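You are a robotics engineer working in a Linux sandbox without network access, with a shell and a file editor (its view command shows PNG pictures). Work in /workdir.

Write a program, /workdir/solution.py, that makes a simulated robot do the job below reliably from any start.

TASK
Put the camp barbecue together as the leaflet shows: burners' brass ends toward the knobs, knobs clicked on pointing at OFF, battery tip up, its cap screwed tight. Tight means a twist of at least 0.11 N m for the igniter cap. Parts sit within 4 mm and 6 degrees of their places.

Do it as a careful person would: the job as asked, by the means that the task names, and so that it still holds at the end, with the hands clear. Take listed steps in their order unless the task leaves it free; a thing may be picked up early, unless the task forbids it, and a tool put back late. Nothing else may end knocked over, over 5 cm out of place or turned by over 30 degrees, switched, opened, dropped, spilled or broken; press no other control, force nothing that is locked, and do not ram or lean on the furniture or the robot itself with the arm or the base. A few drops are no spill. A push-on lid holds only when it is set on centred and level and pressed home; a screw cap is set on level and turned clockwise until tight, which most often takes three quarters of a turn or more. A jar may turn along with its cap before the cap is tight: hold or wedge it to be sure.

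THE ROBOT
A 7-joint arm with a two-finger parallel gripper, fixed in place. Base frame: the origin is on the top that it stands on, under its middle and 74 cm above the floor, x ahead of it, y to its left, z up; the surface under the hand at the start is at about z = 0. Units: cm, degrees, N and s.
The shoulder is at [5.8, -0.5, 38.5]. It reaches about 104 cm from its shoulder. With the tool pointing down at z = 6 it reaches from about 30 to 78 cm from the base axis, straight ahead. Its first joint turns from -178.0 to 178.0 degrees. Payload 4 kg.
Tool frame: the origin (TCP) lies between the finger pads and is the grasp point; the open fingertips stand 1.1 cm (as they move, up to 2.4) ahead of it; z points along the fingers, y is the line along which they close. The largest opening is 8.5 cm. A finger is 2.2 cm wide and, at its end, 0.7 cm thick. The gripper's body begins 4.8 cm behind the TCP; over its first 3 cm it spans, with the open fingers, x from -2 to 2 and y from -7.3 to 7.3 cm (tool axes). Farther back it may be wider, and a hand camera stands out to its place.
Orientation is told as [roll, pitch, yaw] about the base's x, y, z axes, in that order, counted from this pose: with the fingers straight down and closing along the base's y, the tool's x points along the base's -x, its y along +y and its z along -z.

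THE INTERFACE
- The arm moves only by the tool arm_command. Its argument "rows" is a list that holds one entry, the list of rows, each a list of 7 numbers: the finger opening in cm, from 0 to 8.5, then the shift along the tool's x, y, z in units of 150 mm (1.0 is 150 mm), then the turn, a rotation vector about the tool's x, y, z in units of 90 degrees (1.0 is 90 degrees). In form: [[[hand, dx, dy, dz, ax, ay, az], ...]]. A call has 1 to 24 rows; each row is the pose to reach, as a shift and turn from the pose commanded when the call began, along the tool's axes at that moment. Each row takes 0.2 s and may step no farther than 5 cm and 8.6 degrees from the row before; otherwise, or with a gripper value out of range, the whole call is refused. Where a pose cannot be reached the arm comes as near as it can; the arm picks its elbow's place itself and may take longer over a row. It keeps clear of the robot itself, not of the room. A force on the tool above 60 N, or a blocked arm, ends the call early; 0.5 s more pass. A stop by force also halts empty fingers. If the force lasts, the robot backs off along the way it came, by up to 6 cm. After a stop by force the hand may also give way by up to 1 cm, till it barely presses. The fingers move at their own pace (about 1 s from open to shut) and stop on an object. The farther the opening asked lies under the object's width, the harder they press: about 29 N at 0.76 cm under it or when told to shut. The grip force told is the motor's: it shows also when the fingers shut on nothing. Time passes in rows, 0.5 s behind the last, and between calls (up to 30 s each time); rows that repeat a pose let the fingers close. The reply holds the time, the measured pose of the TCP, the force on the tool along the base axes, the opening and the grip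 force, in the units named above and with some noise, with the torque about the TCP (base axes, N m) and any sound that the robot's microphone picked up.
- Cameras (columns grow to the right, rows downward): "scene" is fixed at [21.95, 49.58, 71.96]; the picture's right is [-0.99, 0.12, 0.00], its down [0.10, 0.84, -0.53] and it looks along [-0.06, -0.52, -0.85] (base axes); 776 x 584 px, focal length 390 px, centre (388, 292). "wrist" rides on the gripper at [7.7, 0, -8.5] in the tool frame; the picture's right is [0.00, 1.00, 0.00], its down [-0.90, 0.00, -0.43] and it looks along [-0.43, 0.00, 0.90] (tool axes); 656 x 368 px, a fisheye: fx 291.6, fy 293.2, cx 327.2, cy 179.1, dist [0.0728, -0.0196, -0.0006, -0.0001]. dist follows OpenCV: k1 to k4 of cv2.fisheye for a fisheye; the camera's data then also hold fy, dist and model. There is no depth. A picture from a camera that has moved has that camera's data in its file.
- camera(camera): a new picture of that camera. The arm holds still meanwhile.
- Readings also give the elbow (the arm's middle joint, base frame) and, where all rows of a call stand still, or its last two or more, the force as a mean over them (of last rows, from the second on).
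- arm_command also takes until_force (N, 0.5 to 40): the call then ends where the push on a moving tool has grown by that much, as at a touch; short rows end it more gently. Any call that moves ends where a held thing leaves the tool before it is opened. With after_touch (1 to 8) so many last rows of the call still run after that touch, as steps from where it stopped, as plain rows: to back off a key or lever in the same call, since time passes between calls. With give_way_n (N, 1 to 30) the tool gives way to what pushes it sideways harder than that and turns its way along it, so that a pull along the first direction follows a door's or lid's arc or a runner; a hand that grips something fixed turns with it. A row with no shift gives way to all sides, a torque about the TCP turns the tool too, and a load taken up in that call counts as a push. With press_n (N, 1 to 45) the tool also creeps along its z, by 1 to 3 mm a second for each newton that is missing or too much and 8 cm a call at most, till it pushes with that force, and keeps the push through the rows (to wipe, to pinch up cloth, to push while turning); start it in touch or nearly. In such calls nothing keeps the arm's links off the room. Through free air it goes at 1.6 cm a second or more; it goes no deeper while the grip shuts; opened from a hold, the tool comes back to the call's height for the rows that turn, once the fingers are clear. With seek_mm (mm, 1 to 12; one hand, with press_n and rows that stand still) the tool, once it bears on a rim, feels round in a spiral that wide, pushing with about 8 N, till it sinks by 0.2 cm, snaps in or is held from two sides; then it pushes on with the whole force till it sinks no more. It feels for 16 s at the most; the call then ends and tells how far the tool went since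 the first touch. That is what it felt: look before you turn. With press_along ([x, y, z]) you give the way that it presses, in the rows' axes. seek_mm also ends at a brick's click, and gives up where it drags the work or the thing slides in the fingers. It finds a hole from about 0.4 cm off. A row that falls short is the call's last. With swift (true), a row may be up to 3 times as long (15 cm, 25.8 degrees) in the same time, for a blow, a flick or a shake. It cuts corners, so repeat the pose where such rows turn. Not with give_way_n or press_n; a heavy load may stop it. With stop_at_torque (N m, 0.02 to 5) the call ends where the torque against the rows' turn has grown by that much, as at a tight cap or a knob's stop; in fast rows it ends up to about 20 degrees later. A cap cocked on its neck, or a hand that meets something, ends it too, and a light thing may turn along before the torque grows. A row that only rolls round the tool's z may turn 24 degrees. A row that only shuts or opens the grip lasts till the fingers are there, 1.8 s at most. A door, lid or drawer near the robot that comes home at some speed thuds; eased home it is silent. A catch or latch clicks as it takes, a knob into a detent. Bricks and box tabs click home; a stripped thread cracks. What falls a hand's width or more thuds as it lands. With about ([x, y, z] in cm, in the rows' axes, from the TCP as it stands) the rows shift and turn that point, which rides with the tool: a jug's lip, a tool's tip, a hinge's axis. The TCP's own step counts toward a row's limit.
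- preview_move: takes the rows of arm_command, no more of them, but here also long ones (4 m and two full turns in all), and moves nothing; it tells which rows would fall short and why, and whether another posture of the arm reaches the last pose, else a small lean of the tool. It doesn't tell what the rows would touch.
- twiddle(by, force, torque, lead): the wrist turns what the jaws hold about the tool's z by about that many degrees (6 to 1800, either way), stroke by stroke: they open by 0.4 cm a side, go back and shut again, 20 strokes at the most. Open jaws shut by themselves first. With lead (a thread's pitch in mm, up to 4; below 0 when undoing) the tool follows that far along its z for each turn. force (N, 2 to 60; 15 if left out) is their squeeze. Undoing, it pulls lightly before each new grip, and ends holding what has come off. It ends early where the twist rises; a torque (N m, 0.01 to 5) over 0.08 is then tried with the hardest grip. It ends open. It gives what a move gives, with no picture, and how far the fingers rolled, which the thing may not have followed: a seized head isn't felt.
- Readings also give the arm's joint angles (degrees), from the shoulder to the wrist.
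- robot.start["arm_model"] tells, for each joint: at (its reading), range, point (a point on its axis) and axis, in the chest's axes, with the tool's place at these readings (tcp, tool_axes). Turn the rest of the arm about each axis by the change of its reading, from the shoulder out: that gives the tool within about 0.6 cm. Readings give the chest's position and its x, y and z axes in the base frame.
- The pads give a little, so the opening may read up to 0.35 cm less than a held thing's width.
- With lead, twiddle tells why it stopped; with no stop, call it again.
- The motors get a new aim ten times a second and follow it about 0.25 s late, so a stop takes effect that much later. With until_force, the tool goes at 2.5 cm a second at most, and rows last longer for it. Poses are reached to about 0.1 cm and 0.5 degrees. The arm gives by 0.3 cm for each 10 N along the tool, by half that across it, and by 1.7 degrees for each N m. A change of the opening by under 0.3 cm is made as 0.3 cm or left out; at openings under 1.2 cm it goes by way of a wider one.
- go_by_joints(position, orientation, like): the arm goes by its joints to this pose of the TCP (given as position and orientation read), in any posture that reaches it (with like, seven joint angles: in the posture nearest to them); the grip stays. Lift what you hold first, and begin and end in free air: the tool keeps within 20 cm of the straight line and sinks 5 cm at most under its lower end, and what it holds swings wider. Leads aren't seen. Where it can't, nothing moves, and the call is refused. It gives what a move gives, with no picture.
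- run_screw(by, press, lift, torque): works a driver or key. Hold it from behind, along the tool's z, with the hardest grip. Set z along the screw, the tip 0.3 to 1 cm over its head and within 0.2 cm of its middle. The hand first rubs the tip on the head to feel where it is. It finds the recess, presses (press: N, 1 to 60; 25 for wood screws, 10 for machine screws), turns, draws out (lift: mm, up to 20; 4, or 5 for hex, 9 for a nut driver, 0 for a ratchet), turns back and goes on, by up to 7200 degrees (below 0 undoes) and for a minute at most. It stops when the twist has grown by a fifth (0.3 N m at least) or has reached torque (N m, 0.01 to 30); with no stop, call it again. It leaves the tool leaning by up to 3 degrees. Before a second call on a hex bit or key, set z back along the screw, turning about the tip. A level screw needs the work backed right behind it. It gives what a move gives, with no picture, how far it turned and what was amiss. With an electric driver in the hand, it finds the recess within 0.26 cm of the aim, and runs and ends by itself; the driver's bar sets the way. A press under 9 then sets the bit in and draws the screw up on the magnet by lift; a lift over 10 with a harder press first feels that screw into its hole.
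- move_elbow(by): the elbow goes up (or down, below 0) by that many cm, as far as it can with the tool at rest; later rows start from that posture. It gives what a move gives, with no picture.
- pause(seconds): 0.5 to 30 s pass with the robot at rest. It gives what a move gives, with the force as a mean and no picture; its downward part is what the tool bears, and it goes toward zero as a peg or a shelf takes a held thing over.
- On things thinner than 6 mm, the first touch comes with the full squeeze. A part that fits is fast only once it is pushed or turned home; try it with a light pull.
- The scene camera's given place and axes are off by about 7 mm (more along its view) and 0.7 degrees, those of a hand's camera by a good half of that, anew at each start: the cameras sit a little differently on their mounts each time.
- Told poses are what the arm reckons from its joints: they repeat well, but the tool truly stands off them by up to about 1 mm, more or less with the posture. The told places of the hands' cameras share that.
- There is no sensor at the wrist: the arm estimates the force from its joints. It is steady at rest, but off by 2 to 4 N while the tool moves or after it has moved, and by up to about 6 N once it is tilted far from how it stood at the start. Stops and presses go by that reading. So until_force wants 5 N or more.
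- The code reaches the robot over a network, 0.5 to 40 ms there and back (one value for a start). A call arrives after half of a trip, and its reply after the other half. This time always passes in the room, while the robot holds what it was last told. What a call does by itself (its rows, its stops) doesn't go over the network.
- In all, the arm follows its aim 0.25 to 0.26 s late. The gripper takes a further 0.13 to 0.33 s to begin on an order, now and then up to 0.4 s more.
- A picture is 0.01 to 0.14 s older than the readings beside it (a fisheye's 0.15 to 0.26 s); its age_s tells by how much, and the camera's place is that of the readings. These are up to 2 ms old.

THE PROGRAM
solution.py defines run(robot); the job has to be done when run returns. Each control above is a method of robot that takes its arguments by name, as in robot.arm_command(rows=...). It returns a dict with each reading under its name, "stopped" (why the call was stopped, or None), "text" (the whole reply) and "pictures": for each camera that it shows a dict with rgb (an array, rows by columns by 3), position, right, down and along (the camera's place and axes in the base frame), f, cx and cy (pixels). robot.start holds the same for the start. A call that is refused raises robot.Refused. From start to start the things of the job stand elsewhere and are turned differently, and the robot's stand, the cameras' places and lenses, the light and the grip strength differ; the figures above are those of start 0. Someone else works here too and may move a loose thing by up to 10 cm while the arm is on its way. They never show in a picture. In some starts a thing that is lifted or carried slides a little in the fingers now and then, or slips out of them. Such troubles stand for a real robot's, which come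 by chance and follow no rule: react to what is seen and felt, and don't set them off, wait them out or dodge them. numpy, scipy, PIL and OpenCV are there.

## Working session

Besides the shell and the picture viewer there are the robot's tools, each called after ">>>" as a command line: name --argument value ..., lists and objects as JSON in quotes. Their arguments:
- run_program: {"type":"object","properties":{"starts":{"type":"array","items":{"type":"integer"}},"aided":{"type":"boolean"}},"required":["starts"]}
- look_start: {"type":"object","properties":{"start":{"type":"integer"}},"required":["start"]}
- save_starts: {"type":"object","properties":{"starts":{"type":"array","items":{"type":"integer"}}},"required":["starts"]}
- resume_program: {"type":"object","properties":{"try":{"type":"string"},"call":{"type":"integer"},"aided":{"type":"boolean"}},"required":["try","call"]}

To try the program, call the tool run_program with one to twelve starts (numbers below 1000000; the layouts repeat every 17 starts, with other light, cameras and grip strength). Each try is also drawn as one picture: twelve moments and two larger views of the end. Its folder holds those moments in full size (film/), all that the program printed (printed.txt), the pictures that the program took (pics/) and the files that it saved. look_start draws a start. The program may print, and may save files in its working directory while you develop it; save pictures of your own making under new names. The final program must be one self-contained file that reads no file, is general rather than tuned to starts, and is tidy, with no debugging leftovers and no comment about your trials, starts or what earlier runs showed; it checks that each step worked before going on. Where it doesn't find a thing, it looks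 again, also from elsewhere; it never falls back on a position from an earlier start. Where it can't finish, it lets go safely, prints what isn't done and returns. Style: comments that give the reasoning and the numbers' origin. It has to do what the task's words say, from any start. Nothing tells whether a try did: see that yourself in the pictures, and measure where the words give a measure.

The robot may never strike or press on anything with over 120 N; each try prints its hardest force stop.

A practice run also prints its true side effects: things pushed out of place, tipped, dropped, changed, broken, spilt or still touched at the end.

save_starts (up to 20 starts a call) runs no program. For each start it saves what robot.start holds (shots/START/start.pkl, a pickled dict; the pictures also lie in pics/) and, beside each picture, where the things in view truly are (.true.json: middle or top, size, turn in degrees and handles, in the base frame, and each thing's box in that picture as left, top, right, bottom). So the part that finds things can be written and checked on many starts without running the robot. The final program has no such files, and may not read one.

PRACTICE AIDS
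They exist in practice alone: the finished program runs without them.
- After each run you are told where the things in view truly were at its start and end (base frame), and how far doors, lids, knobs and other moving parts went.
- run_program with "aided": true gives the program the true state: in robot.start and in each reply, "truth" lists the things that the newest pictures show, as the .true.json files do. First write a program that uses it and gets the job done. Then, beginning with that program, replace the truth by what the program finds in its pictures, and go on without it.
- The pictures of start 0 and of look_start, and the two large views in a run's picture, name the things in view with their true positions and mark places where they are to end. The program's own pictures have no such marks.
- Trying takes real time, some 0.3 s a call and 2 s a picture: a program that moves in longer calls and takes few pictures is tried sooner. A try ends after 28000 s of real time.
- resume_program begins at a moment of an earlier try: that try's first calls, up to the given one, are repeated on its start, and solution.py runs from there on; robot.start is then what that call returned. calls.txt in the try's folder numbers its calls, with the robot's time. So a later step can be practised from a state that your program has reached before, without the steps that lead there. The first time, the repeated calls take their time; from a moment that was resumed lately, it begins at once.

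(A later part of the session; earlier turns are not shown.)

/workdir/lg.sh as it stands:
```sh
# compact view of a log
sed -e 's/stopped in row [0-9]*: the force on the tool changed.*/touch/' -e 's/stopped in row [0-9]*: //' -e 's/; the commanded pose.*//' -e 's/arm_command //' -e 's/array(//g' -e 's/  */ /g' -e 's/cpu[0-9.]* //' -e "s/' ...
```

```bash
cd /workdir; cat src/c_view.py
```

```text
# ----------------------------------------------------------------------------------------------
# Seeing.
# ----------------------------------------------------------------------------------------------

MOUNT = shift(7.7, 0, -8.5) @ spin(y=-25.5) @ spin(z=90)  # the hand camera as told, in the tool frame


def ramp(value, low, high):
    return np.clip((value - low) / (high - low), 0, 1)


def sample(image, pixels):
    pixels = pixels.astype(np.float32)
    return cv2.remap(image, pixels[..., 0], pixels[..., 1], cv2.INTER_LINEAR)


def lookup(image, pixels, *layers):
    """The image's values at pixels that are given as complex numbers."""
    rows, columns = (np.clip(along + 0.5, 0, size - 1).astype(int)
                     for along, size in zip((pixels.imag, pixels.real), image.shape[-2:]))
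    return image[(*layers, rows, columns)]


class View:
    """A picture, the camera's pose, and how much each pixel looks like each of the COLOURS."""

    def __init__(self, picture, pose, blinds=()):
        self.picture, self.pose = picture, pose
        self.blinds = list(blinds)  # things in front of all that is looked for
        self.screens = []  # things that may be in front of it or behind it
        self.rgb = cv2.GaussianBlur(picture["rgb"].astype(np.float32), (0, 0), 0.6)
        shade = np.log(self.rgb + 8)
        # Colours are judged against the table top, which takes out the light and the colour cast.
        red, green, blue = np.moveaxis(shade, -1, 0)
        table = (np.abs(red - green - 0.28) < 0.17) & (np.abs(green - blue - 0.55) < 0.35) & (green > 4.2)
        table = np.median(shade[table], axis=0) if table.mean() > 0.01 else (5.3, 5.1, 4.75)
        red, green, blue = np.moveaxis(shade - np.float32(table), -1, 0)
        redder, yellower = red - green, green - blue
        is_red, is_brass = ramp(redder, 0.15, 0.4), ramp(yellower - redder, 0.12, 0.3)
        # Where red is clipped, it is taken to fade with the yellow, as it does on shiny wood.
        redder = np.where(self.rgb[..., 0] > 245, np.maximum(redder, np.minimum(0.6 * yellower, 0)), redder)
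        # Steel and black plastic are 0.5 less saturated than the wood; thin bars make up by darkness.
        is_grey = ramp(0.4 * np.maximum(-green - 0.2, 0) - redder - yellower, 0.22, 0.42) * (1 - is_red)
        # The flame guards are 0.1 bluer than the firebox, and the battery is bluer again by as much.
        is_slate = is_grey * (0.3 + 0.7 * ramp(-cv2.blur(yellower, (3, 3)), 0.27, 0.36))
        self.colours = np.float32([(1 - is_grey) * (1 - is_red) * (1 - is_brass), is_red,
                                   is_grey * ramp(green, -0.45, -0.1), is_grey * ramp(-green, 0.1, 0.4),
                                   is_brass, ramp(-yellower, 0.38, 0.54), is_grey, is_slate])

    def project(self, points):
        picture = self.picture
        x, y, z = np.moveaxis(apply(inv(self.pose), points), -1, 0)
        if picture.get("model") == "fisheye":
            radius = np.hypot(x, y) + 1e-9
            angle = np.arctan2(radius, z)
            scale = angle * np.polyval([*picture["dist"][::-1], 1], np.minimum(angle, 1.3) ** 2) / radius
        else:
            scale = 1 / np.maximum(z, 1e-3)
        return np.stack([x * scale * picture["f"] + picture["cx"],
                         y * scale * picture.get("fy", picture["f"]) + picture["cy"]], axis=-1)

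    def framed(self, pixels):
        """Whether pixels lie in the picture and clear of a fisheye's black corners."""
        size = np.array(self.rgb.shape[1::-1])
        inside = np.all((pixels > 3) & (pixels < size - 4), axis=-1)
        return inside & (np.linalg.norm(pixels - size / 2, axis=-1) < size[0] / 2 - 8)

    def shows(self, points):
        seen = self.framed(self.project(points))
        for shape, pose in self.blinds + self.screens:
            seen &= ~shape.hides(apply(inv(pose), self.pose[:3, 3]), apply(inv(pose), points), 0.2)
        return seen

    def unblinded(self):
        """A mask of what the blinds leave of the picture: coarser than `shows`, but quicker."""
        mask = np.float32(self.framed(np.moveaxis(np.indices(self.rgb.shape[:2])[::-1], 0, -1)))
        for shape, pose in self.blinds:
            for prism in shape.prisms:
                points = np.vstack([np.linspace(*edge[:2], 4) for edge in prism.edges])
                cv2.fillConvexPoly(mask, cv2.convexHull(np.int32(self.project(apply(pose, points)))), 0)
        return cv2.erode(mask, np.ones((5, 5), np.uint8))

    def match(self, shape, pose, reach):
        """Looks across the shape's edges, `reach` pixels each way, for the edges in the picture.

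        Gives the points' numbers, their outward normals in the picture, the matches and their worth."""
        seen, creases = shape.edges_seen_from(apply(inv(pose), self.pose[:3, 3]))
        seen = seen[self.shows(apply(pose, shape.points[seen]))]
        points = shape.points[seen]
        if not len(seen):
            return seen, np.zeros((0, 2)), np.zeros((0, 2)), np.zeros(0)
        pixels, along, outward = (self.project(apply(pose, points + 0.02 * way)) for way in (
            0, shape.tangents[seen], shape.left[seen] + shape.right[seen]))
        normals = unit((along - pixels)[:, ::-1] * [1, -1])
        normals *= np.where(np.sum(normals * (outward - pixels), axis=1) < 0, -1, 1)[:, None]
        steps = np.arange(-reach - 2, reach + 2.1, 0.5)
        across = pixels[:, None] + steps[:, None] * normals[:, None]
        rgb = sample(self.rgb, across)
        slope = np.linalg.norm(rgb[:, 2:] - rgb[:, :-2], axis=-1)[:, 2:-2]
        own = np.array([sample(colour, across) for colour in self.colours])[
            shape.colours[seen], np.arange(len(seen))]
        # An outline counts most where the shape's own colour ends; a crease has it on both sides.
        inside, outside = own[:, :-8], own[:, 8:]
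        fitting = np.where(creases[seen, None], 0.3 * inside * outside,
                           0.15 + 0.85 * ramp(inside - outside, 0, 1))
        if shape.shiny and reach <= 3:  # any facet may mirror its surroundings; all its edges are crisp
            fitting = 0.15 + 0.85 * np.maximum(inside, outside)
        before, here, after = slope[:, :-2], slope[:, 1:-1], slope[:, 2:]
        worth = (here >= before) * (here > after) * fitting * self.framed(across[:, 4:-4])
        worth *= ramp(here / (rgb[:, 4:-4].mean(axis=-1) + 20), 0.03, 0.15)
        best = np.arange(len(seen)), np.argmax(worth * np.exp(-(steps[4:-4] / reach) ** 2), axis=1)
        peak = (after - before)[best] / (4 * here - 2 * before - 2 * after + 1e-6)[best]
        offset = steps[4:-4][best[1]] + 0.5 * np.clip(peak, -0.5, 0.5)
        return seen, normals, pixels + offset[:, None] * normals, worth[best]


def fit(shape, views, place, spread, reaches=(8, 5, 3, 2)):
    """The numbers that make `place(numbers, view)` put the shape's edges on those in the views.

    `spread` tells how far from zero each number is likely to be. Also gives the share of the
    edges that was met."""
    numbers = np.zeros(len(spread))
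    for reach in reaches:
        matches = [view.match(shape, place(numbers, view), reach) for view in views]
        worth = np.concatenate([match[3] for match in matches])

        def misses(trial):
            return np.concatenate([
                np.sum((view.project(apply(place(trial, view), shape.points[seen])) - found) * normals, 1)
                for view, (seen, normals, found, _) in zip(views, matches)])

        miss = misses(numbers)
        slopes = np.transpose([misses(numbers + 0.01 * way) - miss for way in np.eye(len(spread))]) / 0.01
        step, stiffness = np.zeros(len(spread)), 1 / np.square(spread)
        for scale in np.geomspace(reach, reach / 4, 6):
            weighted = slopes.T * 0.2 * worth / (1 + ((miss + slopes @ step) / scale) ** 2) ** 2
            step = -np.linalg.solve(weighted @ slopes + np.diag(stiffness),
                                    weighted @ miss + stiffness * numbers)
        numbers = numbers + step
    return numbers, np.sum(worth * (np.abs(misses(numbers)) < 1.2)) / max(len(worth), 20)


def confirms(view, shape, pose):
    """The lesser of the shares of lengthwise and of crosswise edges that a view meets.

    A thing that has slid along some of its edges still meets those. Where next to none show,
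    the share is taken as middling."""
    seen, _, _, worth = view.match(shape, pose, 2)
    lengthwise = np.abs(shape.tangents[seen, 1]) > 0.7
    return min((worth[edges].sum() + 1) / (edges.sum() + 3) for edges in (lengthwise, ~lengthwise))


def patch(colour, z, xs, ys):
    return colour, z, np.array(list(itertools.product(xs, ys)), float)


def ring(colour, z, radius):
    return colour, z, radius * np.c_[cos(np.arange(12) * 30), sin(np.arange(12) * 30)]


class Chart:
    """What several views show on level planes over a rectangle, which is centred on `frame`."""

    def __init__(self, views, frame, half_size, cell):
        self.views, self.frame, self.cell, self.layers = views, frame, cell, {}
        self.grid = np.stack(np.meshgrid(*(np.arange(-half, half, cell) for half in half_size), [0.0]),
                             axis=-1)[:, :, 0]

    def layer(self, z):
        if z not in self.layers:
            points = apply(self.frame @ shift(z=z), self.grid)
            # What no view shows looks a little like anything.
            weights, sums = 0.02, np.full((len(COLOURS), *points.shape[:2]), 0.02 * 0.2, np.float32)
            for view in self.views:
                pixels = view.project(points)
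                nearness = (60 / np.linalg.norm(points - view.pose[:3, 3], axis=-1)) ** 4
                weight = np.float32(nearness) * sample(view.unblinded, pixels)
                sums = sums + weight * np.array([sample(colour, pixels) for colour in view.colours])
                weights = weights + weight
            self.layers[z] = dict(zip(COLOURS, sums / weights))
        return self.layers[z]

    def bareness(self):
        wood = cv2.blur(np.float32(self.layer(0)["wood"]), (5, 5)) > 0.6  # the blur takes out knots and seams
        return cv2.distanceTransform(np.uint8(wood), cv2.DIST_L2, 5) * self.cell

    def bare(self, points):
        """How far the bare table top stretches round each of the points."""
        return lookup(self.bareness, (apply(inv(self.frame), points) - self.grid[0, 0]) @ [1, 1j, 0] / self.cell)

    def search(self, probes, yaws, spacing, least):
        """Poses, best first and `spacing` apart, at which all probes meet their colours."""
        rows, columns = self.grid.shape[:2]
        scores = np.ones((len(yaws), rows, columns), np.float32)
        for colour, z, points in probes:
            rim = int(np.linalg.norm(points, axis=1).max() / self.cell) + 2
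            layer = np.pad(self.layer(z)[colour], rim, constant_values=0.2)
            for score, yaw in zip(scores, yaws):
                cells = np.rint(points @ spin(z=yaw)[:2, :2].T / self.cell).astype(int) + rim
                score *= 0.1 + 0.9 * sum(layer[y:y + rows, x:x + columns] for x, y in cells) / len(cells)
        best, found = scores.max(axis=0) ** (1 / len(probes)), []
        while best.max() > least and len(found) < 8:
            y, x = np.unravel_index(best.argmax(), best.shape)
            yaw = yaws[scores[:, y, x].argmax()]
            found.append((self.frame @ shift(*self.grid[y, x]) @ spin(z=yaw), best[y, x]))
            best[np.linalg.norm(self.grid - self.grid[y, x], axis=-1) < spacing] = 0
        return found


# ----------------------------------------------------------------------------------------------
# Hunting for a part that has fallen, and so may lie anywhere and any way up.
# ----------------------------------------------------------------------------------------------

CHANCE = np.random.default_rng(0)
WAYS = unit(CHANCE.normal(size=(400, 3)))  # directions about 10 degrees apart
RANGE = 10  # how far from a spot a hunt goes: as far as most parts bounce


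@functools.lru_cache(32)
def blurred(view, blur):
    """A view's edges and colours, spread over `blur` pixels.

    An edge is a complex number with twice the angle of its normal, so that speckle cancels out."""
    slope = (cv2.Sobel(view.rgb, -1, 1, 0) + 1j * cv2.Sobel(view.rgb, -1, 0, 1)) / 8
    edges = np.sum(slope ** 2, axis=-1) / (view.rgb.mean(axis=-1) + 20) ** 2
    edges *= view.unblinded * ramp(np.abs(edges) ** 0.5, 0.025, 0.1) / (np.abs(edges) + 1e-9)
    edges = cv2.GaussianBlur(np.dstack([edges.real, edges.imag]), (0, 0), blur) @ [1, 1j]
    edges *= 0.8 * np.hypot(blur, 1)  # this brings a lone edge back to 1
    return (edges / np.maximum(np.abs(edges), 1),
            np.array([cv2.GaussianBlur(colour, (0, 0), blur / 2) for colour in view.colours]))


@functools.cache
def outlines(shape):
    """For each of the WAYS, 48 edge points that show from there: place, direction, colour, crease."""
    table = []
    for way in WAYS:
        seen, creases = shape.edges_seen_from(shape.middle + 25 * way)
        # Creases are faint, and the few crosswise edges have to fix a long part lengthwise.
        crosswise = shape.long & (np.abs(shape.tangents[seen, 1]) < 0.7)
        weights = np.cumsum(np.where(creases[seen], 0.4, 1) * (1 + crosswise))
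        seen = seen[np.searchsorted(weights / weights[-1], (np.arange(48) + 0.5) / 48)]
        sense = np.sign(np.cross(shape.tangents[seen], shape.left[seen] + shape.right[seen]) @ way + 1e-9)
        table.append(np.c_[shape.points[seen] - shape.middle, shape.tangents[seen] * sense[:, None],
                           shape.colours[seen], creases[seen]])
    return np.array(table)


def likeness(shape, views, turns, middles, blur):
    """For many poses at once: how well the shape's edges and colours lie on those in the views."""
    total = 0
    for view in views:
        eyes = np.einsum("nji,nj->ni", turns, view.pose[:3, 3] - middles)
        outline = outlines(shape)[np.argmax(eyes @ WAYS.T, axis=1)]
        points, tangents = (outline[..., i:i + 3] @ turns.transpose(0, 2, 1) for i in (0, 3))
        pixels, ahead = (view.project(middles[:, None] + points + far * tangents) @ [1, 1j] for far in (0, 0.05))
        inward = 1j * (ahead - pixels) / (np.abs(ahead - pixels) + 1e-9)
        edges, colours = blurred(view, blur)
        edge = np.clip((lookup(edges, pixels) * inward.conj() ** 2).real, 0, 1)
        inside, outside = (lookup(colours, pixels + side * inward, outline[..., 6].astype(int))
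                           for side in (blur, -blur))
        score = (0.2 + edge) * (0.05 + inside) * np.where(outline[..., 7], 0.7 * outside, 1 - 0.75 * outside)
        total = total + np.where(lookup(view.unblinded, pixels), score, 0.1).mean(axis=1)
    return total / len(views)


class Volume:
    """How much each half centimetre of the space round a spot looks like a shape from all sides."""

    def __init__(self, shape, views, spot, things):
        level = np.arange(-RANGE - shape.radius, RANGE + shape.radius, 0.5)
        self.grid = np.stack(np.meshgrid(level + spot[0], level + spot[1], np.arange(-0.5, 17, 0.5),
                                         indexing="ij"), axis=-1)
        self.bones = 0.9 * (shape.points[np.linspace(0, len(shape.points) - 1, 24, dtype=int)] - shape.middle)
        sums, counts = 0.1, 0.3  # what no view shows looks a little like anything
        for view in views:
            own = view.colours[np.unique(shape.colours[shape.colours >= 0])].max(axis=0)
            pixels = view.project(self.grid) @ [1, 1j]
            seen = lookup(view.unblinded, pixels)
            sums, counts = sums + seen * lookup(cv2.dilate(own, np.ones((5, 5))), pixels), counts + seen
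        self.looks = (sums / counts) ** 2
        # A dark part stands out from what is round it; the dark firebox does not.
        self.looks *= 1 - 0.85 * uniform_filter(self.looks, (13, 13, 1), mode="nearest")
        self.looks[:, :, 0] = -1  # the table; where a known thing is, no other can be
        for other, pose in things:
            points = apply(inv(pose), self.grid)
            near = np.all((points > other.bounds[0] - 0.3) & (points < other.bounds[1] + 0.3), axis=-1)
            near[near] = other.distance(points[near]) < (-0.2 if other is BARBECUE else 0.25)
            self.looks[near] = -1
        self.odds = np.maximum(self.looks, 1e-4) ** 3 * (np.abs(self.grid - spot)[..., :2].max(-1) < RANGE)

    def draw(self, count):
        """Random places, more of them where it looks right."""
        cells = CHANCE.choice(self.odds.size, count, p=self.odds.ravel() / self.odds.sum())
        return self.grid.reshape(-1, 3)[cells] + CHANCE.uniform(-0.25, 0.25, (count, 3))

    def filling(self, turns, middles):
        """The looks at 24 points of the shape, for many poses at once."""
        cells = np.rint((self.bones @ turns.transpose(0, 2, 1) + middles[:, None] - self.grid[0, 0, 0]) / 0.5)
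        return self.looks[tuple(np.clip(cells.astype(int), 0, np.subtract(self.looks.shape, 1)).T)].T


def holes(views, pose):
    """The ripple on a burner's upper face, where two rows of holes come every 0.7 cm."""
    ys, ripple = np.arange(-4.5, 5, 0.1), 0
    points = apply(pose, np.stack(np.meshgrid([-0.3, 0.3], ys, [1.6]), axis=-1)[:, :, 0])
    for view in views:
        if unit(view.pose[:3, 3] - pose[:3, 3]) @ pose[:3, 2] > 0.2:
            shade = np.log(sample(view.rgb, view.project(points)).mean(axis=-1) + 8)
            shade = np.clip(shade - cv2.blur(shade, (1, 7)), -0.2, 0.2)
            ripple += np.abs(np.exp(2j * np.pi * ys / 0.7) @ shade).mean() / len(ys) - 0.012
    return ripple  # below zero for plain steel (0.002 a view), above it for holes (0.06)


def hunt(shape, views, spot, things):
    """How sure it is, and the pose, of the best find of a shape round a spot.

    Many random poses are sifted by colour; the best then climb to ever less blurred edges."""
    volume = Volume(shape, views, spot, things)

    def rated(rate, turns, middles):
        return np.concatenate([rate(turns[i:i + 4000], middles[i:i + 4000]) for i in range(0, len(turns), 4000)])

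    def score(turns, middles, blur):
        clashes = np.mean(volume.filling(turns, middles) < 0, axis=1)
        return likeness(shape, views, turns, middles, blur) * np.maximum(1 - 1.5 * clashes, 0)

    turns = Rotation.random(500000 if shape.long else 50000, random_state=CHANCE).as_matrix()
    if shape in (GRIDDLE, GRATE):  # these fall flat, and look much the same from below
        turns = turns[turns[:, 2, 2] > cos(55)]
    middles = volume.draw(len(turns))
    scores = rated(lambda *poses: volume.filling(*poses).mean(axis=1), turns, middles)
    half = (shape.bounds[1] - shape.bounds[0]) / 2
    # Steps that move the edges by about the blur, at 12 pixels to the centimetre.
    strides = np.r_[1 / np.hypot(np.roll(half, 1), np.roll(half, 2)), np.maximum(half / 4, 1)] / 12
    for keep, blur, rounds in ((30000, 6, 0), (1500, 6, 20), (500, 4, 30), (150, 2.5, 50), (50, 1.5, 80)):
        turns, middles = (values[np.argsort(-scores)[:keep]] for values in (turns, middles))
        scores = rated(functools.partial(score, blur=blur), turns, middles)
        for _ in range(rounds):
            steps = CHANCE.normal(size=(keep, 6)) * CHANCE.integers(0, 2, (keep, 6))
            steps *= blur * strides * CHANCE.lognormal(0, 0.7, (keep, 1))
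            trials = (turns @ Rotation.from_rotvec(steps[:, :3]).as_matrix(),
                      middles + np.einsum("nij,nj->ni", turns, steps[:, 3:]))
            trials += (score(*trials, blur),)
            better = trials[2] > scores
            turns[better], middles[better], scores[better] = (trial[better] for trial in trials)
    best, finds = shift(*middles[scores.argmax()]), []
    best[:3, :3] = turns[scores.argmax()]
    for roll in range(0, 180, 15) if shape is TUBE else [0]:  # only sharp edges tell a tube's roll
        def place(numbers, _=None):
            return best @ spin(y=roll) @ nudge(numbers) @ shift(*-shape.middle)

        numbers, share = fit(shape, views, place, [1, 1, 1, 10, 10, 10], (3, 3, 2, 2))
        finds.append((share, place(numbers)))
    share, pose = max(finds, key=lambda find: find[0])
    if shape is TUBE:
        pose = max(pose, pose @ about(shape.middle, spin(y=180)), key=functools.partial(holes, views))
    return np.sqrt(share * score(pose[None, :3, :3], apply(pose, [shape.middle]), 1.5)[0]), pose
```

```bash
cd /workdir; cat src/a_geom.py src/b_shapes.py; cat src/z_debug.py src/x_drop.py
```

```text
import collections
import dataclasses
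import functools
import itertools

import cv2
import numpy as np
from scipy.ndimage import uniform_filter
from scipy.spatial import ConvexHull
from scipy.spatial.transform import Rotation

# ----------------------------------------------------------------------------------------------
# Poses are 4 x 4 matrices; lengths are in cm and angles in degrees.
# ----------------------------------------------------------------------------------------------

inv = np.linalg.inv
SAME = np.eye(4)
DOWN = np.diag([-1.0, 1.0, -1.0, 1.0])  # the tool at roll, pitch and yaw 0


def shift(x=0.0, y=0.0, z=0.0):
    pose = np.eye(4)
    pose[:3, 3] = x, y, z
    return pose


def spin(x=0.0, y=0.0, z=0.0):
    """The turn by this rotation vector."""
    pose = np.eye(4)
    pose[:3, :3] = cv2.Rodrigues(np.radians(np.array([x, y, z], float)))[0]
    return pose


def nudge(six):
    return shift(*six[:3]) @ spin(*six[3:6])


def turn_of(pose):
    return Rotation.from_matrix(pose[:3, :3]).as_rotvec(degrees=True)


def apply(pose, points):
    return np.asarray(points, float) @ pose[:3, :3].T + pose[:3, 3]


def at_height(pose, z):
    return shift(z=z - pose[2, 3]) @ pose


def slid(pose, numbers):
    """The pose moved in its own level plane: by x, by y and by a yaw."""
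    return pose @ shift(*numbers[:2]) @ spin(z=numbers[2])


def about(point, turn):
    return shift(*point) @ turn @ shift(*-np.asarray(point))


def heading(pose):
    """The yaw, read from the y axis: the closing line of the tool, the length of a part."""
    return np.degrees(np.arctan2(-pose[0, 1], pose[1, 1]))


def tilt(pose):
    return np.degrees(np.arccos(np.clip(pose[2, 2], -1, 1)))


def apart(a, b):
    """The level distance between two poses."""
    return np.linalg.norm(a[:2, 3] - b[:2, 3])


def near(offset, length, angle):
    return np.linalg.norm(offset[:3, 3]) < length and np.linalg.norm(turn_of(offset)) < angle


def wrap(angle):
    return (angle + 180) % 360 - 180


def unit(vectors):
    return vectors / (np.linalg.norm(vectors, axis=-1, keepdims=True) + 1e-9)


def sin(angle):
    return np.sin(np.radians(angle))


def cos(angle):
    return np.cos(np.radians(angle))


# ----------------------------------------------------------------------------------------------
# Shapes. One model of each thing serves to find it, to measure it and to keep clear of it.
# ----------------------------------------------------------------------------------------------

COLOURS = ["wood", "red", "white", "dark", "brass", "blue", "grey", "slate"]


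class Prism:
    """A convex outline drawn out along one axis. A round one shows no creases on its side."""

    def __init__(self, outline, axis, span, colour=None, rounded=False):
        outline = np.array(outline, float)
        outline = outline[ConvexHull(outline).vertices]
        sides = np.roll(outline, -1, axis=0) - outline
        normals = np.insert(unit(sides[:, ::-1] * [1, -1]), axis, 0, axis=1)
        low, high = (np.insert(outline, axis, end, axis=1) for end in span)
        along = np.eye(3)[axis]
        self.colour = colour
        self.normals = np.vstack([normals, -along, along])
        self.offsets = (np.vstack([low, high]) @ self.normals.T).max(axis=0)
        self.edges = []  # two ends, the normals of the two faces, whether it is rounded off
        for i, normal in enumerate(normals):
            j = (i + 1) % len(normals)
            self.edges += [(low[i], low[j], normal, -along, False),
                           (high[i], high[j], normal, along, False),
                           (low[j], high[j], normal, normals[j], rounded)]

    def distance(self, points):
        """Below zero inside; outside it is never more than the true distance."""
        return (points @ self.normals.T - self.offsets).max(axis=-1)

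    def hides(self, eye, points, margin):
        """Whether the line of sight to each point passes within `margin` of the prism."""
        room = self.offsets + margin - self.normals @ eye
        rate = (points - eye) @ self.normals.T
        share = room / np.where(np.abs(rate) < 1e-9, 1e-9, rate)
        enter = np.where(rate <= -1e-9, share, 0).max(axis=-1)
        leave = np.where(rate > -1e-9, share, 1).min(axis=-1)
        return enter < leave


def box(x, y, z, colour=None):
    return Prism(list(itertools.product(x, y)), 2, sorted(z), colour)


def rod(radius, z, colour=None, at=(0, 0), sides=24):
    angles = np.arange(sides) * 360 / sides
    return Prism(np.c_[cos(angles), sin(angles)] * radius + at, 2, z, colour, rounded=True)


def bar(half_profile, y, colour=None):
    """A prism along y; its profile, in x and z, is the same on both sides."""
    return Prism([(side * x, z) for x, z in half_profile for side in (1, -1)], 1, y, colour)


class Shape:
    """Prisms that make up a thing, with points about `spacing` apart along their edges."""

    def __init__(self, *prisms, spacing=0.5, shiny=False):
        self.prisms, self.shiny = prisms, shiny
        samples = []
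        for prism in prisms:
            colour = COLOURS.index(prism.colour) if prism.colour else -1
            for a, b, left, right, rounded in prism.edges:
                count = int(np.ceil(np.linalg.norm(b - a) / spacing))
                points = a + np.outer((np.arange(count) + 0.5) / count, b - a)
                for other in prisms:  # where prisms of one colour join, there is no edge
                    if other is not prism and other.colour == prism.colour:
                        for way in (2 * left - right, 2 * right - left):
                            points = points[other.distance(points + 0.01 * way) > 0]
                facts = [*unit(b - a), *left, *right, rounded, colour]
                samples.append(np.c_[points, np.tile(facts, (len(points), 1))])
        samples = np.vstack(samples)
        self.points, self.tangents, self.left, self.right = np.split(samples[:, :12], 4, axis=1)
        self.rounded, self.colours = samples[:, 12] > 0, samples[:, 13].astype(int)
        self.corners = np.array([edge[0] for prism in prisms for edge in prism.edges])
        self.bounds = self.corners.min(axis=0), self.corners.max(axis=0)
        self.middle = np.mean(self.bounds, axis=0)
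        self.radius = np.linalg.norm(self.points[:, :2], axis=1).max()
        self.long = self.radius > 5

    def lowest(self, pose):
        return apply(pose, self.corners)[:, 2].min()

    def grounded(self, pose):
        """The pose, raised or lowered until the shape just touches the plane z = 0."""
        return shift(z=-self.lowest(pose)) @ pose

    def distance(self, points):
        return np.min([prism.distance(points) for prism in self.prisms], axis=0)

    def spans(self, points):
        """Whether any of the points lies within the shape's bounding box."""
        return np.all((points > self.bounds[0]) & (points < self.bounds[1]), axis=1).any()

    def hides(self, eye, points, margin):
        return np.any([prism.hides(eye, points, margin) for prism in self.prisms], axis=0)

    def edges_seen_from(self, eye):
        """The numbers of the edge points that show from there; and which points lie on creases."""
        left = np.sum((eye - self.points) * self.left, axis=1) > 0
        right = np.sum((eye - self.points) * self.right, axis=1) > 0
        facing = np.flatnonzero(np.where(self.rounded, left ^ right, left | right) & (self.colours >= 0))
        return facing[~self.hides(eye, self.points[facing], -0.02)], left & right


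Thing = collections.namedtuple("Thing", "shape pose")


def gap(a, b):
    """The distance between two things, counted up to 3 cm."""
    least = 3.0
    for one, other in ((a, b), (b, a)):
        points = apply(inv(other.pose) @ one.pose, one.shape.points)
        low, high = other.shape.bounds
        points = points[np.all((points > low - least) & (points < high + least), axis=1)]
        if len(points):
            least = min(least, other.shape.distance(points).min())
    return least


# The things' sizes were measured in close pictures and by the opening of the fingers. A part's
# origin is the middle of its foot. The long ones run along y; a knob points along +y.
TUBE_PROFILE = [(0.6, 0), (1.1, 0.4), (1.1, 1.2), (0.6, 1.6)]
TUBE = Shape(bar(TUBE_PROFILE, (-5.22, 7.3), "white"), bar(TUBE_PROFILE, (-7.3, -5.22), "brass"), shiny=True)
GUARD = Shape(*(Prism([(s * x, z) for x, z in sheet], 1, (-8.1, 8.1), "slate") for s in (1, -1)
                for sheet in ([(2.2, 0), (2.2, 0.9), (2.05, 0.9), (2.05, 0)],
                              [(2.2, 0.9), (0, 2.1), (0, 1.93), (2.2, 0.73)])))
GRIDDLE = Shape(box((-4.37, 4.37), (-8.77, 8.77), (0, 0.4), "dark"),
                *(box((s * 4.08, s * 4.37), (-8.77, 8.77), (0, 2.13), "dark") for s in (1, -1)),
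                *(box((-4.37, 4.37), (s * 8.5, s * 8.77), (0, 1.15), "dark") for s in (1, -1)))
BARS = 2.07  # from one bar of a grate to the next
GRATE = Shape(*(box((x - 0.24, x + 0.24), (-8.79, 8.79), (0.05, 1.03), "dark")
                for x in BARS * np.arange(-2, 3)),
              *(box((-4.38, 4.38), (s * 8.22, s * 8.79), (0.05, 1.03), "dark") for s in (1, -1)))
# The battery's bare upper third mirrors the table, so it is given no colour.
BATTERY = Shape(rod(0.69, (0, 3.3), "blue"), rod(0.69, (3.3, 4.76)), rod(0.69, (4.76, 4.78), "grey"))
CAP = Shape(rod(1.5, (0, 2.6), "dark"), rod(0.83, (2.6, 2.92), "red"))
THREAD = 0.6  # how far the cap sinks as it is screwed on
KNOB = Shape(rod(1.69, (0, 1.13), "dark"), bar([(0.6, 1.13), (0.54, 2.67)], (-1.62, 1.62), "dark"),
             box((-0.23, 0.23), (0.28, 1.56), (2.67, 2.69), "white"), spacing=0.25)

# The barbecue's origin is on the table under the middle of its firebox; the knobs' deck lies at -y.
STEMS = [(x, -13.05) for x in (-10.5, -4.0, 2.5)]
WELL = (10.3, -13.05)
BARBECUE = Shape(
    box((-14.15, 14.15), (-16.75, -9.6), (0, 9.65)), box((-14, 14), (-9.5, 9.5), (0, 2.5)),  # deck, floor
    *(box((-14.15, 14.15), (s * 9.0, s * 9.6), (0, 10.4)) for s in (1, -1)),  # walls
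    *(box((s * 13.6, s * 14.15), (-9.6, 9.6), (0, 10.4)) for s in (1, -1)),
    *(rod(0.28, (9.65, 10.9), at=at, sides=4) for at in STEMS),
    rod(1.05, (9.65, 10.3), at=WELL, sides=8),
    box((14, 16.3), (-13.8, -12.3), (4, 6.5)),  # gas inlet
    *(box((s * 14, s * 16.85), (-4.9, 4.9), (8, 9)) for s in (1, -1)), spacing=1)  # handles
# Its pose is measured by what stays in sight to the end: the deck, the rounded rim and the sockets.
RIM = [(s * (0.09 + 0.2 * sin(a)), 10.23 + 0.2 * cos(a)) for s in (1, -1) for a in (10, 35, 60, 90)]
TOP = Shape(
    box((-14.15, 14.15), (-16.73, -9.5), (9.64, 9.65), "red"),
    *(Prism(np.add(RIM, (s * 9.29, 0)), 0, (-13.6, 13.6), "red", rounded=True) for s in (1, -1)),
    *(Prism(np.add(RIM, (s * 13.87, 0)), 1, (-9.6, 9.6), "red", rounded=True) for s in (1, -1)),
    *(rod(0.9, (9.65, 9.8), "white", at) for at in STEMS),
    rod(1.05, (9.65, 10.3), "dark", WELL))

LEAFLET = Shape(Prism([(-9.65, 0), (3.3, 26.5), (3.4, 26.5), (-9.55, 0)], 0, (-21, 21), "white"),
                Prism([(-9.5, 0), (3.4, 26.4), (9.65, 0)], 0, (-20.9, 20.9)), spacing=1.5)
TABLE = Shape(box((-150, 150), (-150, 150), (-20, 0)), spacing=100)
# The robot's own stand, in the base frame: foot, plate, first link and camera pole.
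STAND = Shape(rod(12.5, (0, 4), sides=16), box((-10, 11.5), (-14, 21), (7.3, 10)),
              rod(5, (10, 45), at=(6, 0), sides=8), rod(4.5, (10, 70), at=(-6, 16), sides=8), spacing=1.5)
# Behind the hand, in the tool frame: the camera with its bracket, and the wrist.
WRIST = Shape(box((0, 10), (-2.5, 2.5), (-12, -7.5)), box((0, 9), (-4.5, 4.5), (-16.5, -12)),
              box((-5.5, -3), (-2.3, 2.3), (-11.5, -7.5)), rod(4.8, (-36, -14), sides=8), spacing=1.5)
WIDEST = 8.5


def fingertip(width):
    """How far the tips stand ahead of the TCP. On their 5.75 cm links they swing from 1.1 to 2.4."""
    return 1.1 - 4.4 + np.sqrt(5.75 ** 2 - (width / 2 - 0.57) ** 2)


@functools.cache
def hand(width):
    """The gripper at an opening, in the tool frame; its linkage is as the hand camera shows it."""
    inner, tip = width / 2, fingertip(width)
    swing = np.degrees(np.arccos((inner - 0.57) / 5.75)) - 56.7
    y, z = 3.06 + 3.17 * cos(swing), -8.35 + 3.17 * sin(swing)
    finger = [(inner, tip), (inner + 0.7, tip), (inner + 1.15, tip - 1.2),
              (inner + 1.15, tip - 4), (inner, tip - 4)]
    links = [(inner + 0.1, tip - 3.9), (inner + 1.2, tip - 3.9), (inner + 3.2, tip - 4.7),
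             (y + 0.7, z), (y + 0.3, z - 0.8), (0.7, -8.5)]
    knuckle = [(inner + 0.1, tip - 3.9), (inner + 1.3, tip - 3.9), (2, -8.5), (0.7, -8.5)]
    return Shape(*(Prism([(s * a, b) for a, b in outline], 0, (-half, half))
                   for s in (1, -1) for outline, half in ((finger, 1.1), (links, 1.3), (knuckle, 2.0))),
                 box((-2.0, 2.0), (-3.8, 3.8), (-8.7, -6.3)), rod(3.8, (-14, -8.7), sides=12), spacing=1)




# ---- debugging appendix ----
import pickle, time, traceback, sys
np.set_printoptions(precision=2, suppress=True, linewidth=200)
LOG = open('log.txt', 'w')
def log(*a): print(*a, file=LOG, flush=True)
def xyz(P): return np.r_[P[:3, 3], turn_of(P)]
NAMES = dict(zip([BURNERS, GUARDS, GRIDDLES, GRATES, BATTERIES, CAPS, KNOBS], ['burner tube', 'flame guard', 'griddle plate', 'grill grate', 'igniter battery', 'igniter cap', 'gas knob']))
class Spy:
    def __init__(s, r): s.r = r; s.start = r.start; s.Refused = r.Refused; s.n = 0; s.last = None; s.truth = None; s.truths = []
    def __getattr__(s, k):
        f = getattr(s.r, k)
        def g(**kw):
            o = f(**kw); s.n += 1; s.last = o
            if k == 'camera': s.truth = o.get('truth'); s.truths = s.truths[-3:] + [s.truth or []]
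            if k in ('twiddle',) or o.get('heard') or (o.get('stopped') and ('until_force' not in kw or kw['until_force'] > 6 or 'left' in o['stopped'])) or 'press_n' in kw:
                log('      ', s.n, k, {a: b for a, b in kw.items() if a not in ('rows', 'press_along')}, o.get('position'), o.get('width'), o.get('heard', ''), (o.get('stopped') or '')[:150], o.get('fingers rolled', ''))
            return o
        return g
_look, _fit, _confirms, _hunt = Job.look, fit, confirms, hunt
JOB = []
def fit(shape, views, place, spread, *a):
    n, q = _fit(shape, views, place, spread, *a)
    who = sys._getframe(1).f_code.co_name
    if who not in ('recognise', 'remeasure', 'hunt'): log('     fit', who, n, round(float(q), 2))
    return n, q
def confirms(*a):
    q = _confirms(*a); log('     confirms', sys._getframe(1).f_code.co_name, round(float(q), 2)); return q
def nearest(s, kind, c, truths):
    return min((t for T in truths for t in T or [] if t['name'] == NAMES[kind]), key=lambda t: np.linalg.norm(t['centre'] - c), default=None)
def hunt(shape, views, spot, things):
    s = JOB[0]; q, P = _hunt(shape, views, spot, things); c = apply(P, shape.middle); kind = next(k for k in NAMES if k.shape is shape); t = nearest(s, kind, c, s.robot.truths)
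    pickle.dump(dict(kind=kind.name, spot=spot, k=s.k, n=len(views), B=s.barbecue, fitted=len(s.fitted), loose=[(p.kind.name, p.pose) for p in s.loose], fixed=[f.pose for f in s.fixed[1:]], P=P, q=q), open(f'hunt{s.k:03d}.pkl', 'wb'))
    log(f'  HUNT #{s.robot.n} v{s.k} n{len(views)}', kind.name, 'at', apply(inv(s.barbecue), spot).round(), f'sure {q:.2f}', apply(inv(s.barbecue), c).round(1), f'tilt {tilt(P):.0f}', t and f"| true off {np.linalg.norm(c - t['centre']):.1f} tilt {t['tilt']} {apply(inv(s.barbecue), t['centre']).round(1) if np.linalg.norm(c - t['centre']) > .5 else ''}")
    return q, P
def look(s):
    JOB[:] = [s]; v = _look(s); tag = sys._getframe(1).f_code.co_name
    for up in (2, 3):
        if tag in ('look_down', '<listcomp>'): tag = sys._getframe(up).f_code.co_name
    if tag == 'line_up': tag = 'lower'
    s.k = getattr(s, 'k', 0) + 1
    p = dict(v.picture); p['rgb'] = cv2.imencode('.jpg', p['rgb'][:, :, ::-1], [cv2.IMWRITE_JPEG_QUALITY, 97, cv2.IMWRITE_JPEG_SAMPLING_FACTOR, cv2.IMWRITE_JPEG_SAMPLING_FACTOR_444])[1]
    pickle.dump(dict(pic=p, T=s.arm.pose, w=s.arm.width, truth=s.robot.truth, M=s.mount, B=s.barbecue, held=s.held and (s.held.kind.name, s.held.pose), step=len(s.fitted), loose=[(p.kind.name, p.pose) for p in s.loose]), open(f'v{s.k:03d}_{tag}.pkl', 'wb'))
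    if s.robot.truth and (s.held or tag == 'check_seat'):
        kind, Q = (s.held.kind, s.arm.pose @ s.held.pose) if s.held else (s.fitted[-1].kind, s.barbecue @ s.fitted[-1].pose)
        t = nearest(s, kind, apply(Q, kind.shape.middle), [s.robot.truth])
        if t:
            P = shift(*t['centre'][:2], t['foot_top_z'][0]) @ spin(z=t['yaw'])
            log('     truth', f'v{s.k}', t['name'], (s.arm.pose[:3, :3].T @ (P[:3, 3] - Q[:3, 3])) if s.held else xyz(inv(Q) @ P)[[0, 1, 2, 5]], 'tilt', t['tilt'])
    return v
Job.look = look
def traced(name, after=None):
    f = getattr(Job, name)
    def g(s, *a, **k):
        t0 = time.process_time()
        try: r = f(s, *a, **k)
        except Setback as e:
            if not hasattr(e, 'told'): e.told = 1; log('!! SETBACK', name, s.robot.n, e, s.arm.pose[:3, 3], s.arm.width, s.barbecue is not None and apply(inv(s.barbecue), s.arm.pose[:3, 3]).round())
            raise
        if after: log(f'  {name} #{s.robot.n} t{s.arm.reply["t"]:.0f} cpu{time.process_time() - t0:.1f}', *after(s, a, r))
        return r
    setattr(Job, name, g)
def rel(s, P): return xyz(inv(s.barbecue) @ P)[[0, 1, 5]].round(1)
def gr(p, g): return f'w{g.width} at{g.pose[:2, 3].round(1)} yaw{heading(g.pose):.0f} pitch{180 - tilt(g.pose):.0f} lean{180 - tilt(p.pose @ g.pose):.0f} rest{g.rest} cost{g.cost:.1f} room{JOB[0].access(p, p.pose, g):.1f}'
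def err(s, p):
    t = nearest(s, p.kind, p.middle(), [s.robot.truth])
    return t and f"v{s.k} true {(p.pose[:3, :3].T @ (t['centre'] - p.middle()))[:2]} {wrap(2 * (t['yaw'] - heading(p.pose))) / 2:.1f} t{t['tilt']}"
traced('measure_barbecue', lambda s, a, r: (xyz(s.barbecue), xyz(inv(MOUNT) @ s.mount)))
traced('survey', lambda s, a, r: [f'{p.kind.name[:5]}{rel(s, p.pose)}' for p in s.loose if p.kind is STEPS[len(s.fitted)][0]] + [rel(s, t.pose) for t in s.fixed[1:]] + ['MISSING', [k.name for k in s.missing().elements()], 'leads', [(n, apply(inv(s.barbecue), c).round()[:2].tolist()) for n, k, c in s.leads if s.missing()[k] and n < 3]])
traced('plan', lambda s, a, r: [r and (r[0].kind.name, rel(s, r[0].pose), gr(r[0], r[1]), (xyz(r[2]).round(1) if r[2][2, 3] > 1 else rel(s, r[2])))])
traced('descend', lambda s, a, r: [round(r, 2), s.arm.reply['wrist_force']])
traced('take', lambda s, a, r: [s.arm.width, s.arm.reply['grip_force']])
traced('drag', lambda s, a, r: [s.arm.pose[:3, 3]])
traced('remeasure', lambda s, a, r: [err(s, a[0])])
traced('rearrange', lambda s, a, r: [])
traced('withdraw', lambda s, a, r: [])
traced('check_seat', lambda s, a, r: ['=====', len(s.fitted)])
for n in ('install', 'take_stock'): traced(n)
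ERR = open('err.txt', 'w')
def tracked(name):
    f = getattr(Arm, name)
    def g(s, *a, **k):
        a0 = s.aim; r = f(s, *a, **k)
        print(s.robot.n, name, sys._getframe(1).f_code.co_name, (s.aim[:3, 3] - a0[:3, 3]).round(1), 'err', s.pose[:3, 3] - s.aim[:3, 3], turn_of(s.pose @ inv(s.aim)).round(1), np.round(s.reply['joint angles']).astype(int), s.reply['t'], 'T' if r else '', file=ERR, flush=True)
        return r
    setattr(Arm, name, g)
for n in ('follow', 'rest', 'grip', 'raise_elbow'): tracked(n)
_run = run
def run(robot): _run(Spy(robot))

# ---- practice only: open the hand somewhere along the carry, then let the program cope ----
def run(robot):
    robot = Spy(robot); job = Job(robot); arm = job.arm
    rng = np.random.default_rng(int(robot.start['pictures']['wrist']['rgb'].sum()))
    due = []; line_up = job.line_up
    def dropping(place):
        if not due: return line_up(place)
        due.clear(); kind = job.held.kind
        hover = at_height(job.barbecue @ place, HOVER) @ inv(job.held.pose)
        if kind.shape.long: hover = shift(*5 * unit(hover[:3, 0] * [1, 1, 0])) @ hover
        top = hover[2, 3] + 0.5
        way = [at_height(arm.aim, z) for z in np.arange(arm.aim[2, 3], top, 3.5)] + [at_height(p, top) for p in [*arm.sweep(hover), hover]]
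        job.travel(arm.drawn_in(way[rng.integers(len(way))]))
        log('DROP', len(job.fitted), kind.name, apply(inv(job.barbecue), (arm.pose @ job.held.pose)[:3, 3]).round(1), robot.n)
        arm.grip(min(job.grasp.width + 2.5, WIDEST))
        raise Setback('dropped on purpose')
    job.line_up = dropping
    for step, (kind, seat) in enumerate(STEPS):
        drop = rng.random() < CHANCES[step]; due[:] = [1] * drop; n = robot.n
        ok = job.manage(step)
        if drop or not ok: log('RESULT', step, kind.name, ok, robot.n - n); RES.append(f'{step}{"+" if ok else "FAIL"}')
        if not ok:
            try: job.withdraw()
            except Setback: break
            if step < 9 and any(p.middle()[2] > 2.6 for p in job.loose): break
            job.fitted[step:] = [Part(kind, seat)]; job.astray = True
            job.loose = [p for p in job.loose if p.kind is not kind or p.upright()]
    job.withdraw(); sys.stdout.write(' '.join(RES) + '\n')
RES = []; TRIES = 7
def print(*a, **k):
    if 'file' in k: __import__('builtins').print(*a, **k)
CHANCES = [.5] * 9 + [.7, .6, .5, .4, .4]
```

```bash
cd /workdir; for s in 128 130; do echo == $s; sh lg.sh runs/033_start$s 200 | grep -B6 -A10 'SETBACK' | cut -c1-190; done
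```

```text
== 128
 descend #182 t296 0.03 [-0.2, -1.4, 1.5]
 truth v26 flame guard [-0.07 0.03 0. -0.12] tilt 0
 fit check_seat [-0.06 0.05 0.04 0.12 0.03 0.18] 0.49
 check_seat #189 t304 ===== 5
 plan #189 t304 ('flame guard', [ 59.6, -8.1, 154. ]), 'w4.4 at[0. 0.] yaw90 pitch0 lean0 rest0 cost0.0 room0.8', [ 9. , 0. , 6.6, 0. , 0. , 180. ]))
 confirms remeasure 0.04
!! SETBACK remeasure 198 the flame guard is no longer where it lay [ 4.23 43.19 5.89] 5.63 [60. -8. 6.]
 withdraw #202 t334 cpu0.0
 fit measure_barbecue [-0.08 0.49 0.15 0.02 0.02 -0.01 0.06 -0.01 -0.18] 0.52
 measure_barbecue #221 t372 [ 42.28 -3.33 0. 0. 0. 137.27] [ 0.1 -0.02 0.85 0.05 0.04 0.3 ]
 survey #242 t398 flame[ 61.9 1. 151.8] [-40.8 11.7 2. ] MISSING [] leads []
 plan #242 t398 ('flame guard', [ 61.9, 1. , 151.8]), 'w4.4 at[0. 0.] yaw90 pitch0 lean0 rest0 cost0.0 room0.8', [ 9. , 0. , 6.6, 0. , 0. , 180. ]))
 confirms remeasure 0.68
 remeasure #250 t424 v39 true [0.02 0.02] -0.1 t0
 descend #255 t430 0.02 [-0.6, -0.6, 0.5]
 take #257 t434 4.4 41.3
 truth v40 flame guard [ 0.12 -0.03 0.03] tilt 0
== 130
 confirms track_barbecue 0.31
 descend #242 t398 -0.16 [-0.4, 1.2, -3.7]
 truth v32 griddle plate [ -0.09 -0.04 0. 179.25] tilt 0
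 fit check_seat [-0.07 0.08 0.06 -0.36 0.03 -0.31] 0.45
 check_seat #250 t408 ===== 7
 plan #250 t408 ('grate', [-34.5, -14.4, 177.2]), 'w4.64 at[-0. -0.2] yaw90 pitch8 lean8 rest0 cost0.1 room0.8', [ 0. , 0. , 9.1, 0. , 0. , 180. ]))
!! SETBACK remeasure 255 the grate is no longer where it lay [ 78.03 -17.12 5.71] 5.33 [-34. -14. 6.]
 withdraw #259 t424 cpu0.0
 fit measure_barbecue [ 0.39 0.47 0.17 0.06 -0.02 -0.02 0.02 -0.03 -0.17] 0.46
 measure_barbecue #275 t452 [ 44.06 -2.23 0. 0. 0. 134.92] [ 0.43 0.29 -0.43 -0.28 -0.17 -0. ]
 survey #296 t478 grate[-54.1 -11.6 123.3] grate[-39.2 -19.9 177.4] [-40.8 18. 6. ] MISSING [] leads []
 plan #296 t478 None
 drag #305 t500 [69.93 -9.05 6.49]
 withdraw #309 t506 cpu0.0
 fit measure_barbecue [-0. 0.51 -0.69 0.11 0.05 0.02 0.05 -0.29 0.6 ] 0.44
 measure_barbecue #326 t534 [ 44.01 -2.19 0. 0. 0. 134.23] [ 0.54 0.34 -0.41 -0.22 -0.46 0.6 ]
 survey #347 t561 grate[-24.8 -16.5 0.7] grate[-54. -12. 123.4] [-40.4 17.3 8. ] MISSING [] leads []
--
 truth v83 gas knob [-0.09 0.08 -0.05] tilt 0
 fit measure_held [ 0. -0. -0.01 -0. 0. 0. ] 0.28
 fit track_barbecue [ 0.02 -0.04 -0. ] 0.34
 confirms track_barbecue 0.28
 descend #569 t1000 1.04 [-1.1, 0.3, 0.3]
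 570 {'press_n': 22, 'seek_mm': 5} [56.18, 4.18, 13.52] 1.19 snap it sank and bears again, or is held from two sides
!! SETBACK install 572 the arm fell short of its aim [56.19 4.14 16.98] 2.2 [ -4. -13. 17.]
 withdraw #576 t1011 cpu0.0
 fit measure_barbecue [-0.03 0.53 0.29 -0.08 0.07 -0.02 0.05 0.15 -0.24] 0.38
 measure_barbecue #592 t1040 [ 44.03 -2.23 0. 0. 0. 134.83] [ 0.33 0.36 -0.45 -0.24 0. 0.17]
 survey #613 t1066 knob[ -10.5 -25.4 -121.4] [-40.8 17.7 8. ] MISSING [] leads []
 truth v95 gas knob [-0.09 -0.05 0. 0.17] tilt 0
 fit check_seat [-0.01 0.04 0.01 0.31 0.34 0.74] 0.51
 check_seat #616 t1072 ===== 13
 plan #616 t1072 ('knob', [ -10.5, -25.4, -121.4]), 'w1.2 at[0. 0.] yaw90 pitch0 lean0 rest0 cost0.0 room0.8', [ 2.5, -13. , 9.8, 0. , 0. , 0. ]))
 confirms remeasure 0.52
 remeasure #623 t1086 v96 true [ 0.01 -0.13] -1.7 t0
```

```bash
cd /workdir; for s in 129; do echo == $s; sh lg.sh runs/033_start$s 200 | grep -B6 -A4 'SETBACK' | cut -c1-190; done; grep -h 'confirms remeasure' runs/033*/log.txt | awk '{printf "%s ", $3}'; echo; grep -h ' remeasure #' runs/033*/log.txt | cut -c1-100 | awk '{$1=$2=$3="";print}' | head -60
```

```text
== 129
 truth v57 gas knob [ 0.03 -0.06 0.32] tilt 0
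 fit measure_held [ 0.01 0. 0.31 -0. 0.08 -0. ] 0.26
 fit track_barbecue [-0.01 -0.04 -0.01] 0.36
 confirms track_barbecue 0.3
 descend #445 t811 0.5 [0.2, 2.2, 0.1]
 446 {'press_n': 22, 'seek_mm': 5} [51.6, -9.94, 14.18] 1.21 snap it sank and bears again, or is held from two sides
!! SETBACK install 448 the arm fell short of its aim [51.4 -9.85 17.72] 2.2 [-10. -13. 18.]
 withdraw #452 t827 cpu0.0
 fit measure_barbecue [-0.04 0.49 0.46 -0.05 0.01 -0.01 -0.03 0.11 -0.42] 0.43
 measure_barbecue #469 t857 [ 35. -11.31 0. 0. 0. 133.7 ] [ 0.28 -0.04 -0.18 0.02 0.13 -0.32]
 survey #491 t883 knob[ 16. -21.2 4.9] knob[ -5.8 -23.8 -172.4] [-42.7 11.1 6. ] MISSING [] leads []
0.65 0.77 0.52 0.58 0.57 0.62 0.63 0.71 0.69 0.4 0.75 0.56 0.55 0.53 0.5 0.58 0.59 0.54 0.55 0.04 0.68 0.63 0.73 0.69 0.51 0.66 0.52 0.55 0.55 0.61 0.61 0.54 0.55 0.44 0.65 0.57 0.7 0.66 0.47 0.7 0.5 0.52 0.52 0.55 0.63 0.57 0.55 0.58 0.68 0.58 0.71 0.69 0.72 0.66 0.55 0.5 0.52 
   cpu0.2 v12 true [-0.02 0.01] -0.5 t0
   cpu0.2 v15 true [-0.01 -0.01] 0.3 t0
   cpu0.2 v18 true [-0.02 0.12] -0.1 t0
   cpu0.2 v21 true [-0.03 0.03] -0.4 t0
   cpu0.2 v24 true [-0.01 0.01] 0.2 t0
   cpu0.2 v27 true [-0.08 0.07] -0.1 t0
   cpu0.2 v30 true [-0.03 0.02] -0.4 t0
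   cpu0.3 v33 true [0.01 0.04] -0.0 t0
   cpu0.3 v47 true [ 0.09 -0. ] 0.5 t0
   cpu0.1 v50 true [-0.03 -0.03] 81.5 t0
   cpu0.1 v53 true [ 0.02 -0.01] 70.5 t0
   cpu0.2 v56 true [ 0.05 -0.02] -0.8 t0
   cpu0.2 v59 true [0.08 0.02] -1.0 t0
   cpu0.2 v62 true [-0. 0.05] -0.0 t0
   cpu0.2 v12 true [0. 0.04] -0.2 t0
   cpu0.2 v15 true [-0.05 -0.01] 0.0 t0
   cpu0.2 v18 true [-0.02 0.02] 0.4 t0
   cpu0.2 v21 true [ 0. -0.04] 0.1 t0
   cpu0.2 v24 true [-0.01 0.01] 0.3 t0
   cpu0.2 v39 true [0.02 0.02] -0.1 t0
   cpu0.2 v42 true [0.03 0.08] -0.1 t0
   cpu0.4 v56 true [ 0.1 -0.01] 0.1 t0
   cpu0.4 v70 true [0.04 0.01] 0.6 t0
   cpu0.1 v73 true [ 0. -0.07] -31.8 t0
   cpu0.1 v76 true [0.06 0.02] 89.2 t0
   cpu0.2 v79 true [0.04 0.02] -0.8 t0
   cpu0.2 v82 true [-0.01 -0. ] 0.3 t0
   cpu0.2 v85 true [ 0.05 -0. ] 1.8 t0
   cpu0.2 v12 true [-0.02 -0.02] -0.5 t0
   cpu0.2 v15 true [-0.02 0.05] -0.3 t0
   cpu0.2 v18 true [ 0.04 -0.07] 0.0 t0
   cpu0.2 v21 true [ 0. -0.05] -0.2 t0
   cpu0.2 v24 true [-0. -0.06] 0.1 t0
   cpu0.2 v27 true [-0.03 0.03] -0.2 t0
   cpu0.2 v30 true [-0.01 -0.03] 0.1 t0
   cpu0.3 v33 true [-0.02 -0.02] -0.3 t0
   cpu0.4 v47 true [ 0.02 -0.06] 0.2 t0
   cpu0.1 v50 true [-0. -0.02] 80.8 t0
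   cpu0.1 v53 true [0.04 0.05] 2.8 t0
   cpu0.2 v56 true [ 0.07 -0.04] 1.3 t0
   cpu0.2 v70 true [ 0.02 -0.05] -1.3 t0
   cpu0.2 v73 true [ 0.01 -0. ] -1.3 t0
   cpu0.2 v12 true [ 0. -0.1] 0.4 t0
   cpu0.2 v15 true [-0.07 -0.08] -0.5 t0
   cpu0.2 v18 true [-0.01 0.03] -0.4 t0
   cpu0.2 v21 true [0.02 0. ] -0.2 t0
   cpu0.2 v24 true [-0.03 -0.1 ] 0.0 t0
   cpu0.2 v27 true [-0.01 0.01] 0.3 t0
   cpu0.2 v30 true [-0.01 0.08] 0.5 t0
   cpu0.4 v56 true [ 0. -0.] 0.0 t0
   cpu0.4 v70 true [0.04 0.05] 0.6 t0
   cpu0.1 v73 true [ 0.01 -0.07] -58.5 t0
   cpu0.1 v76 true [-0.04 0.04] -89.5 t0
   cpu0.2 v79 true [0.03 0.08] -1.0 t0
   cpu0.2 v82 true [-0.02 0.06] -1.3 t0
   cpu0.1 v96 true [ 0.01 -0.13] -1.7 t0
```

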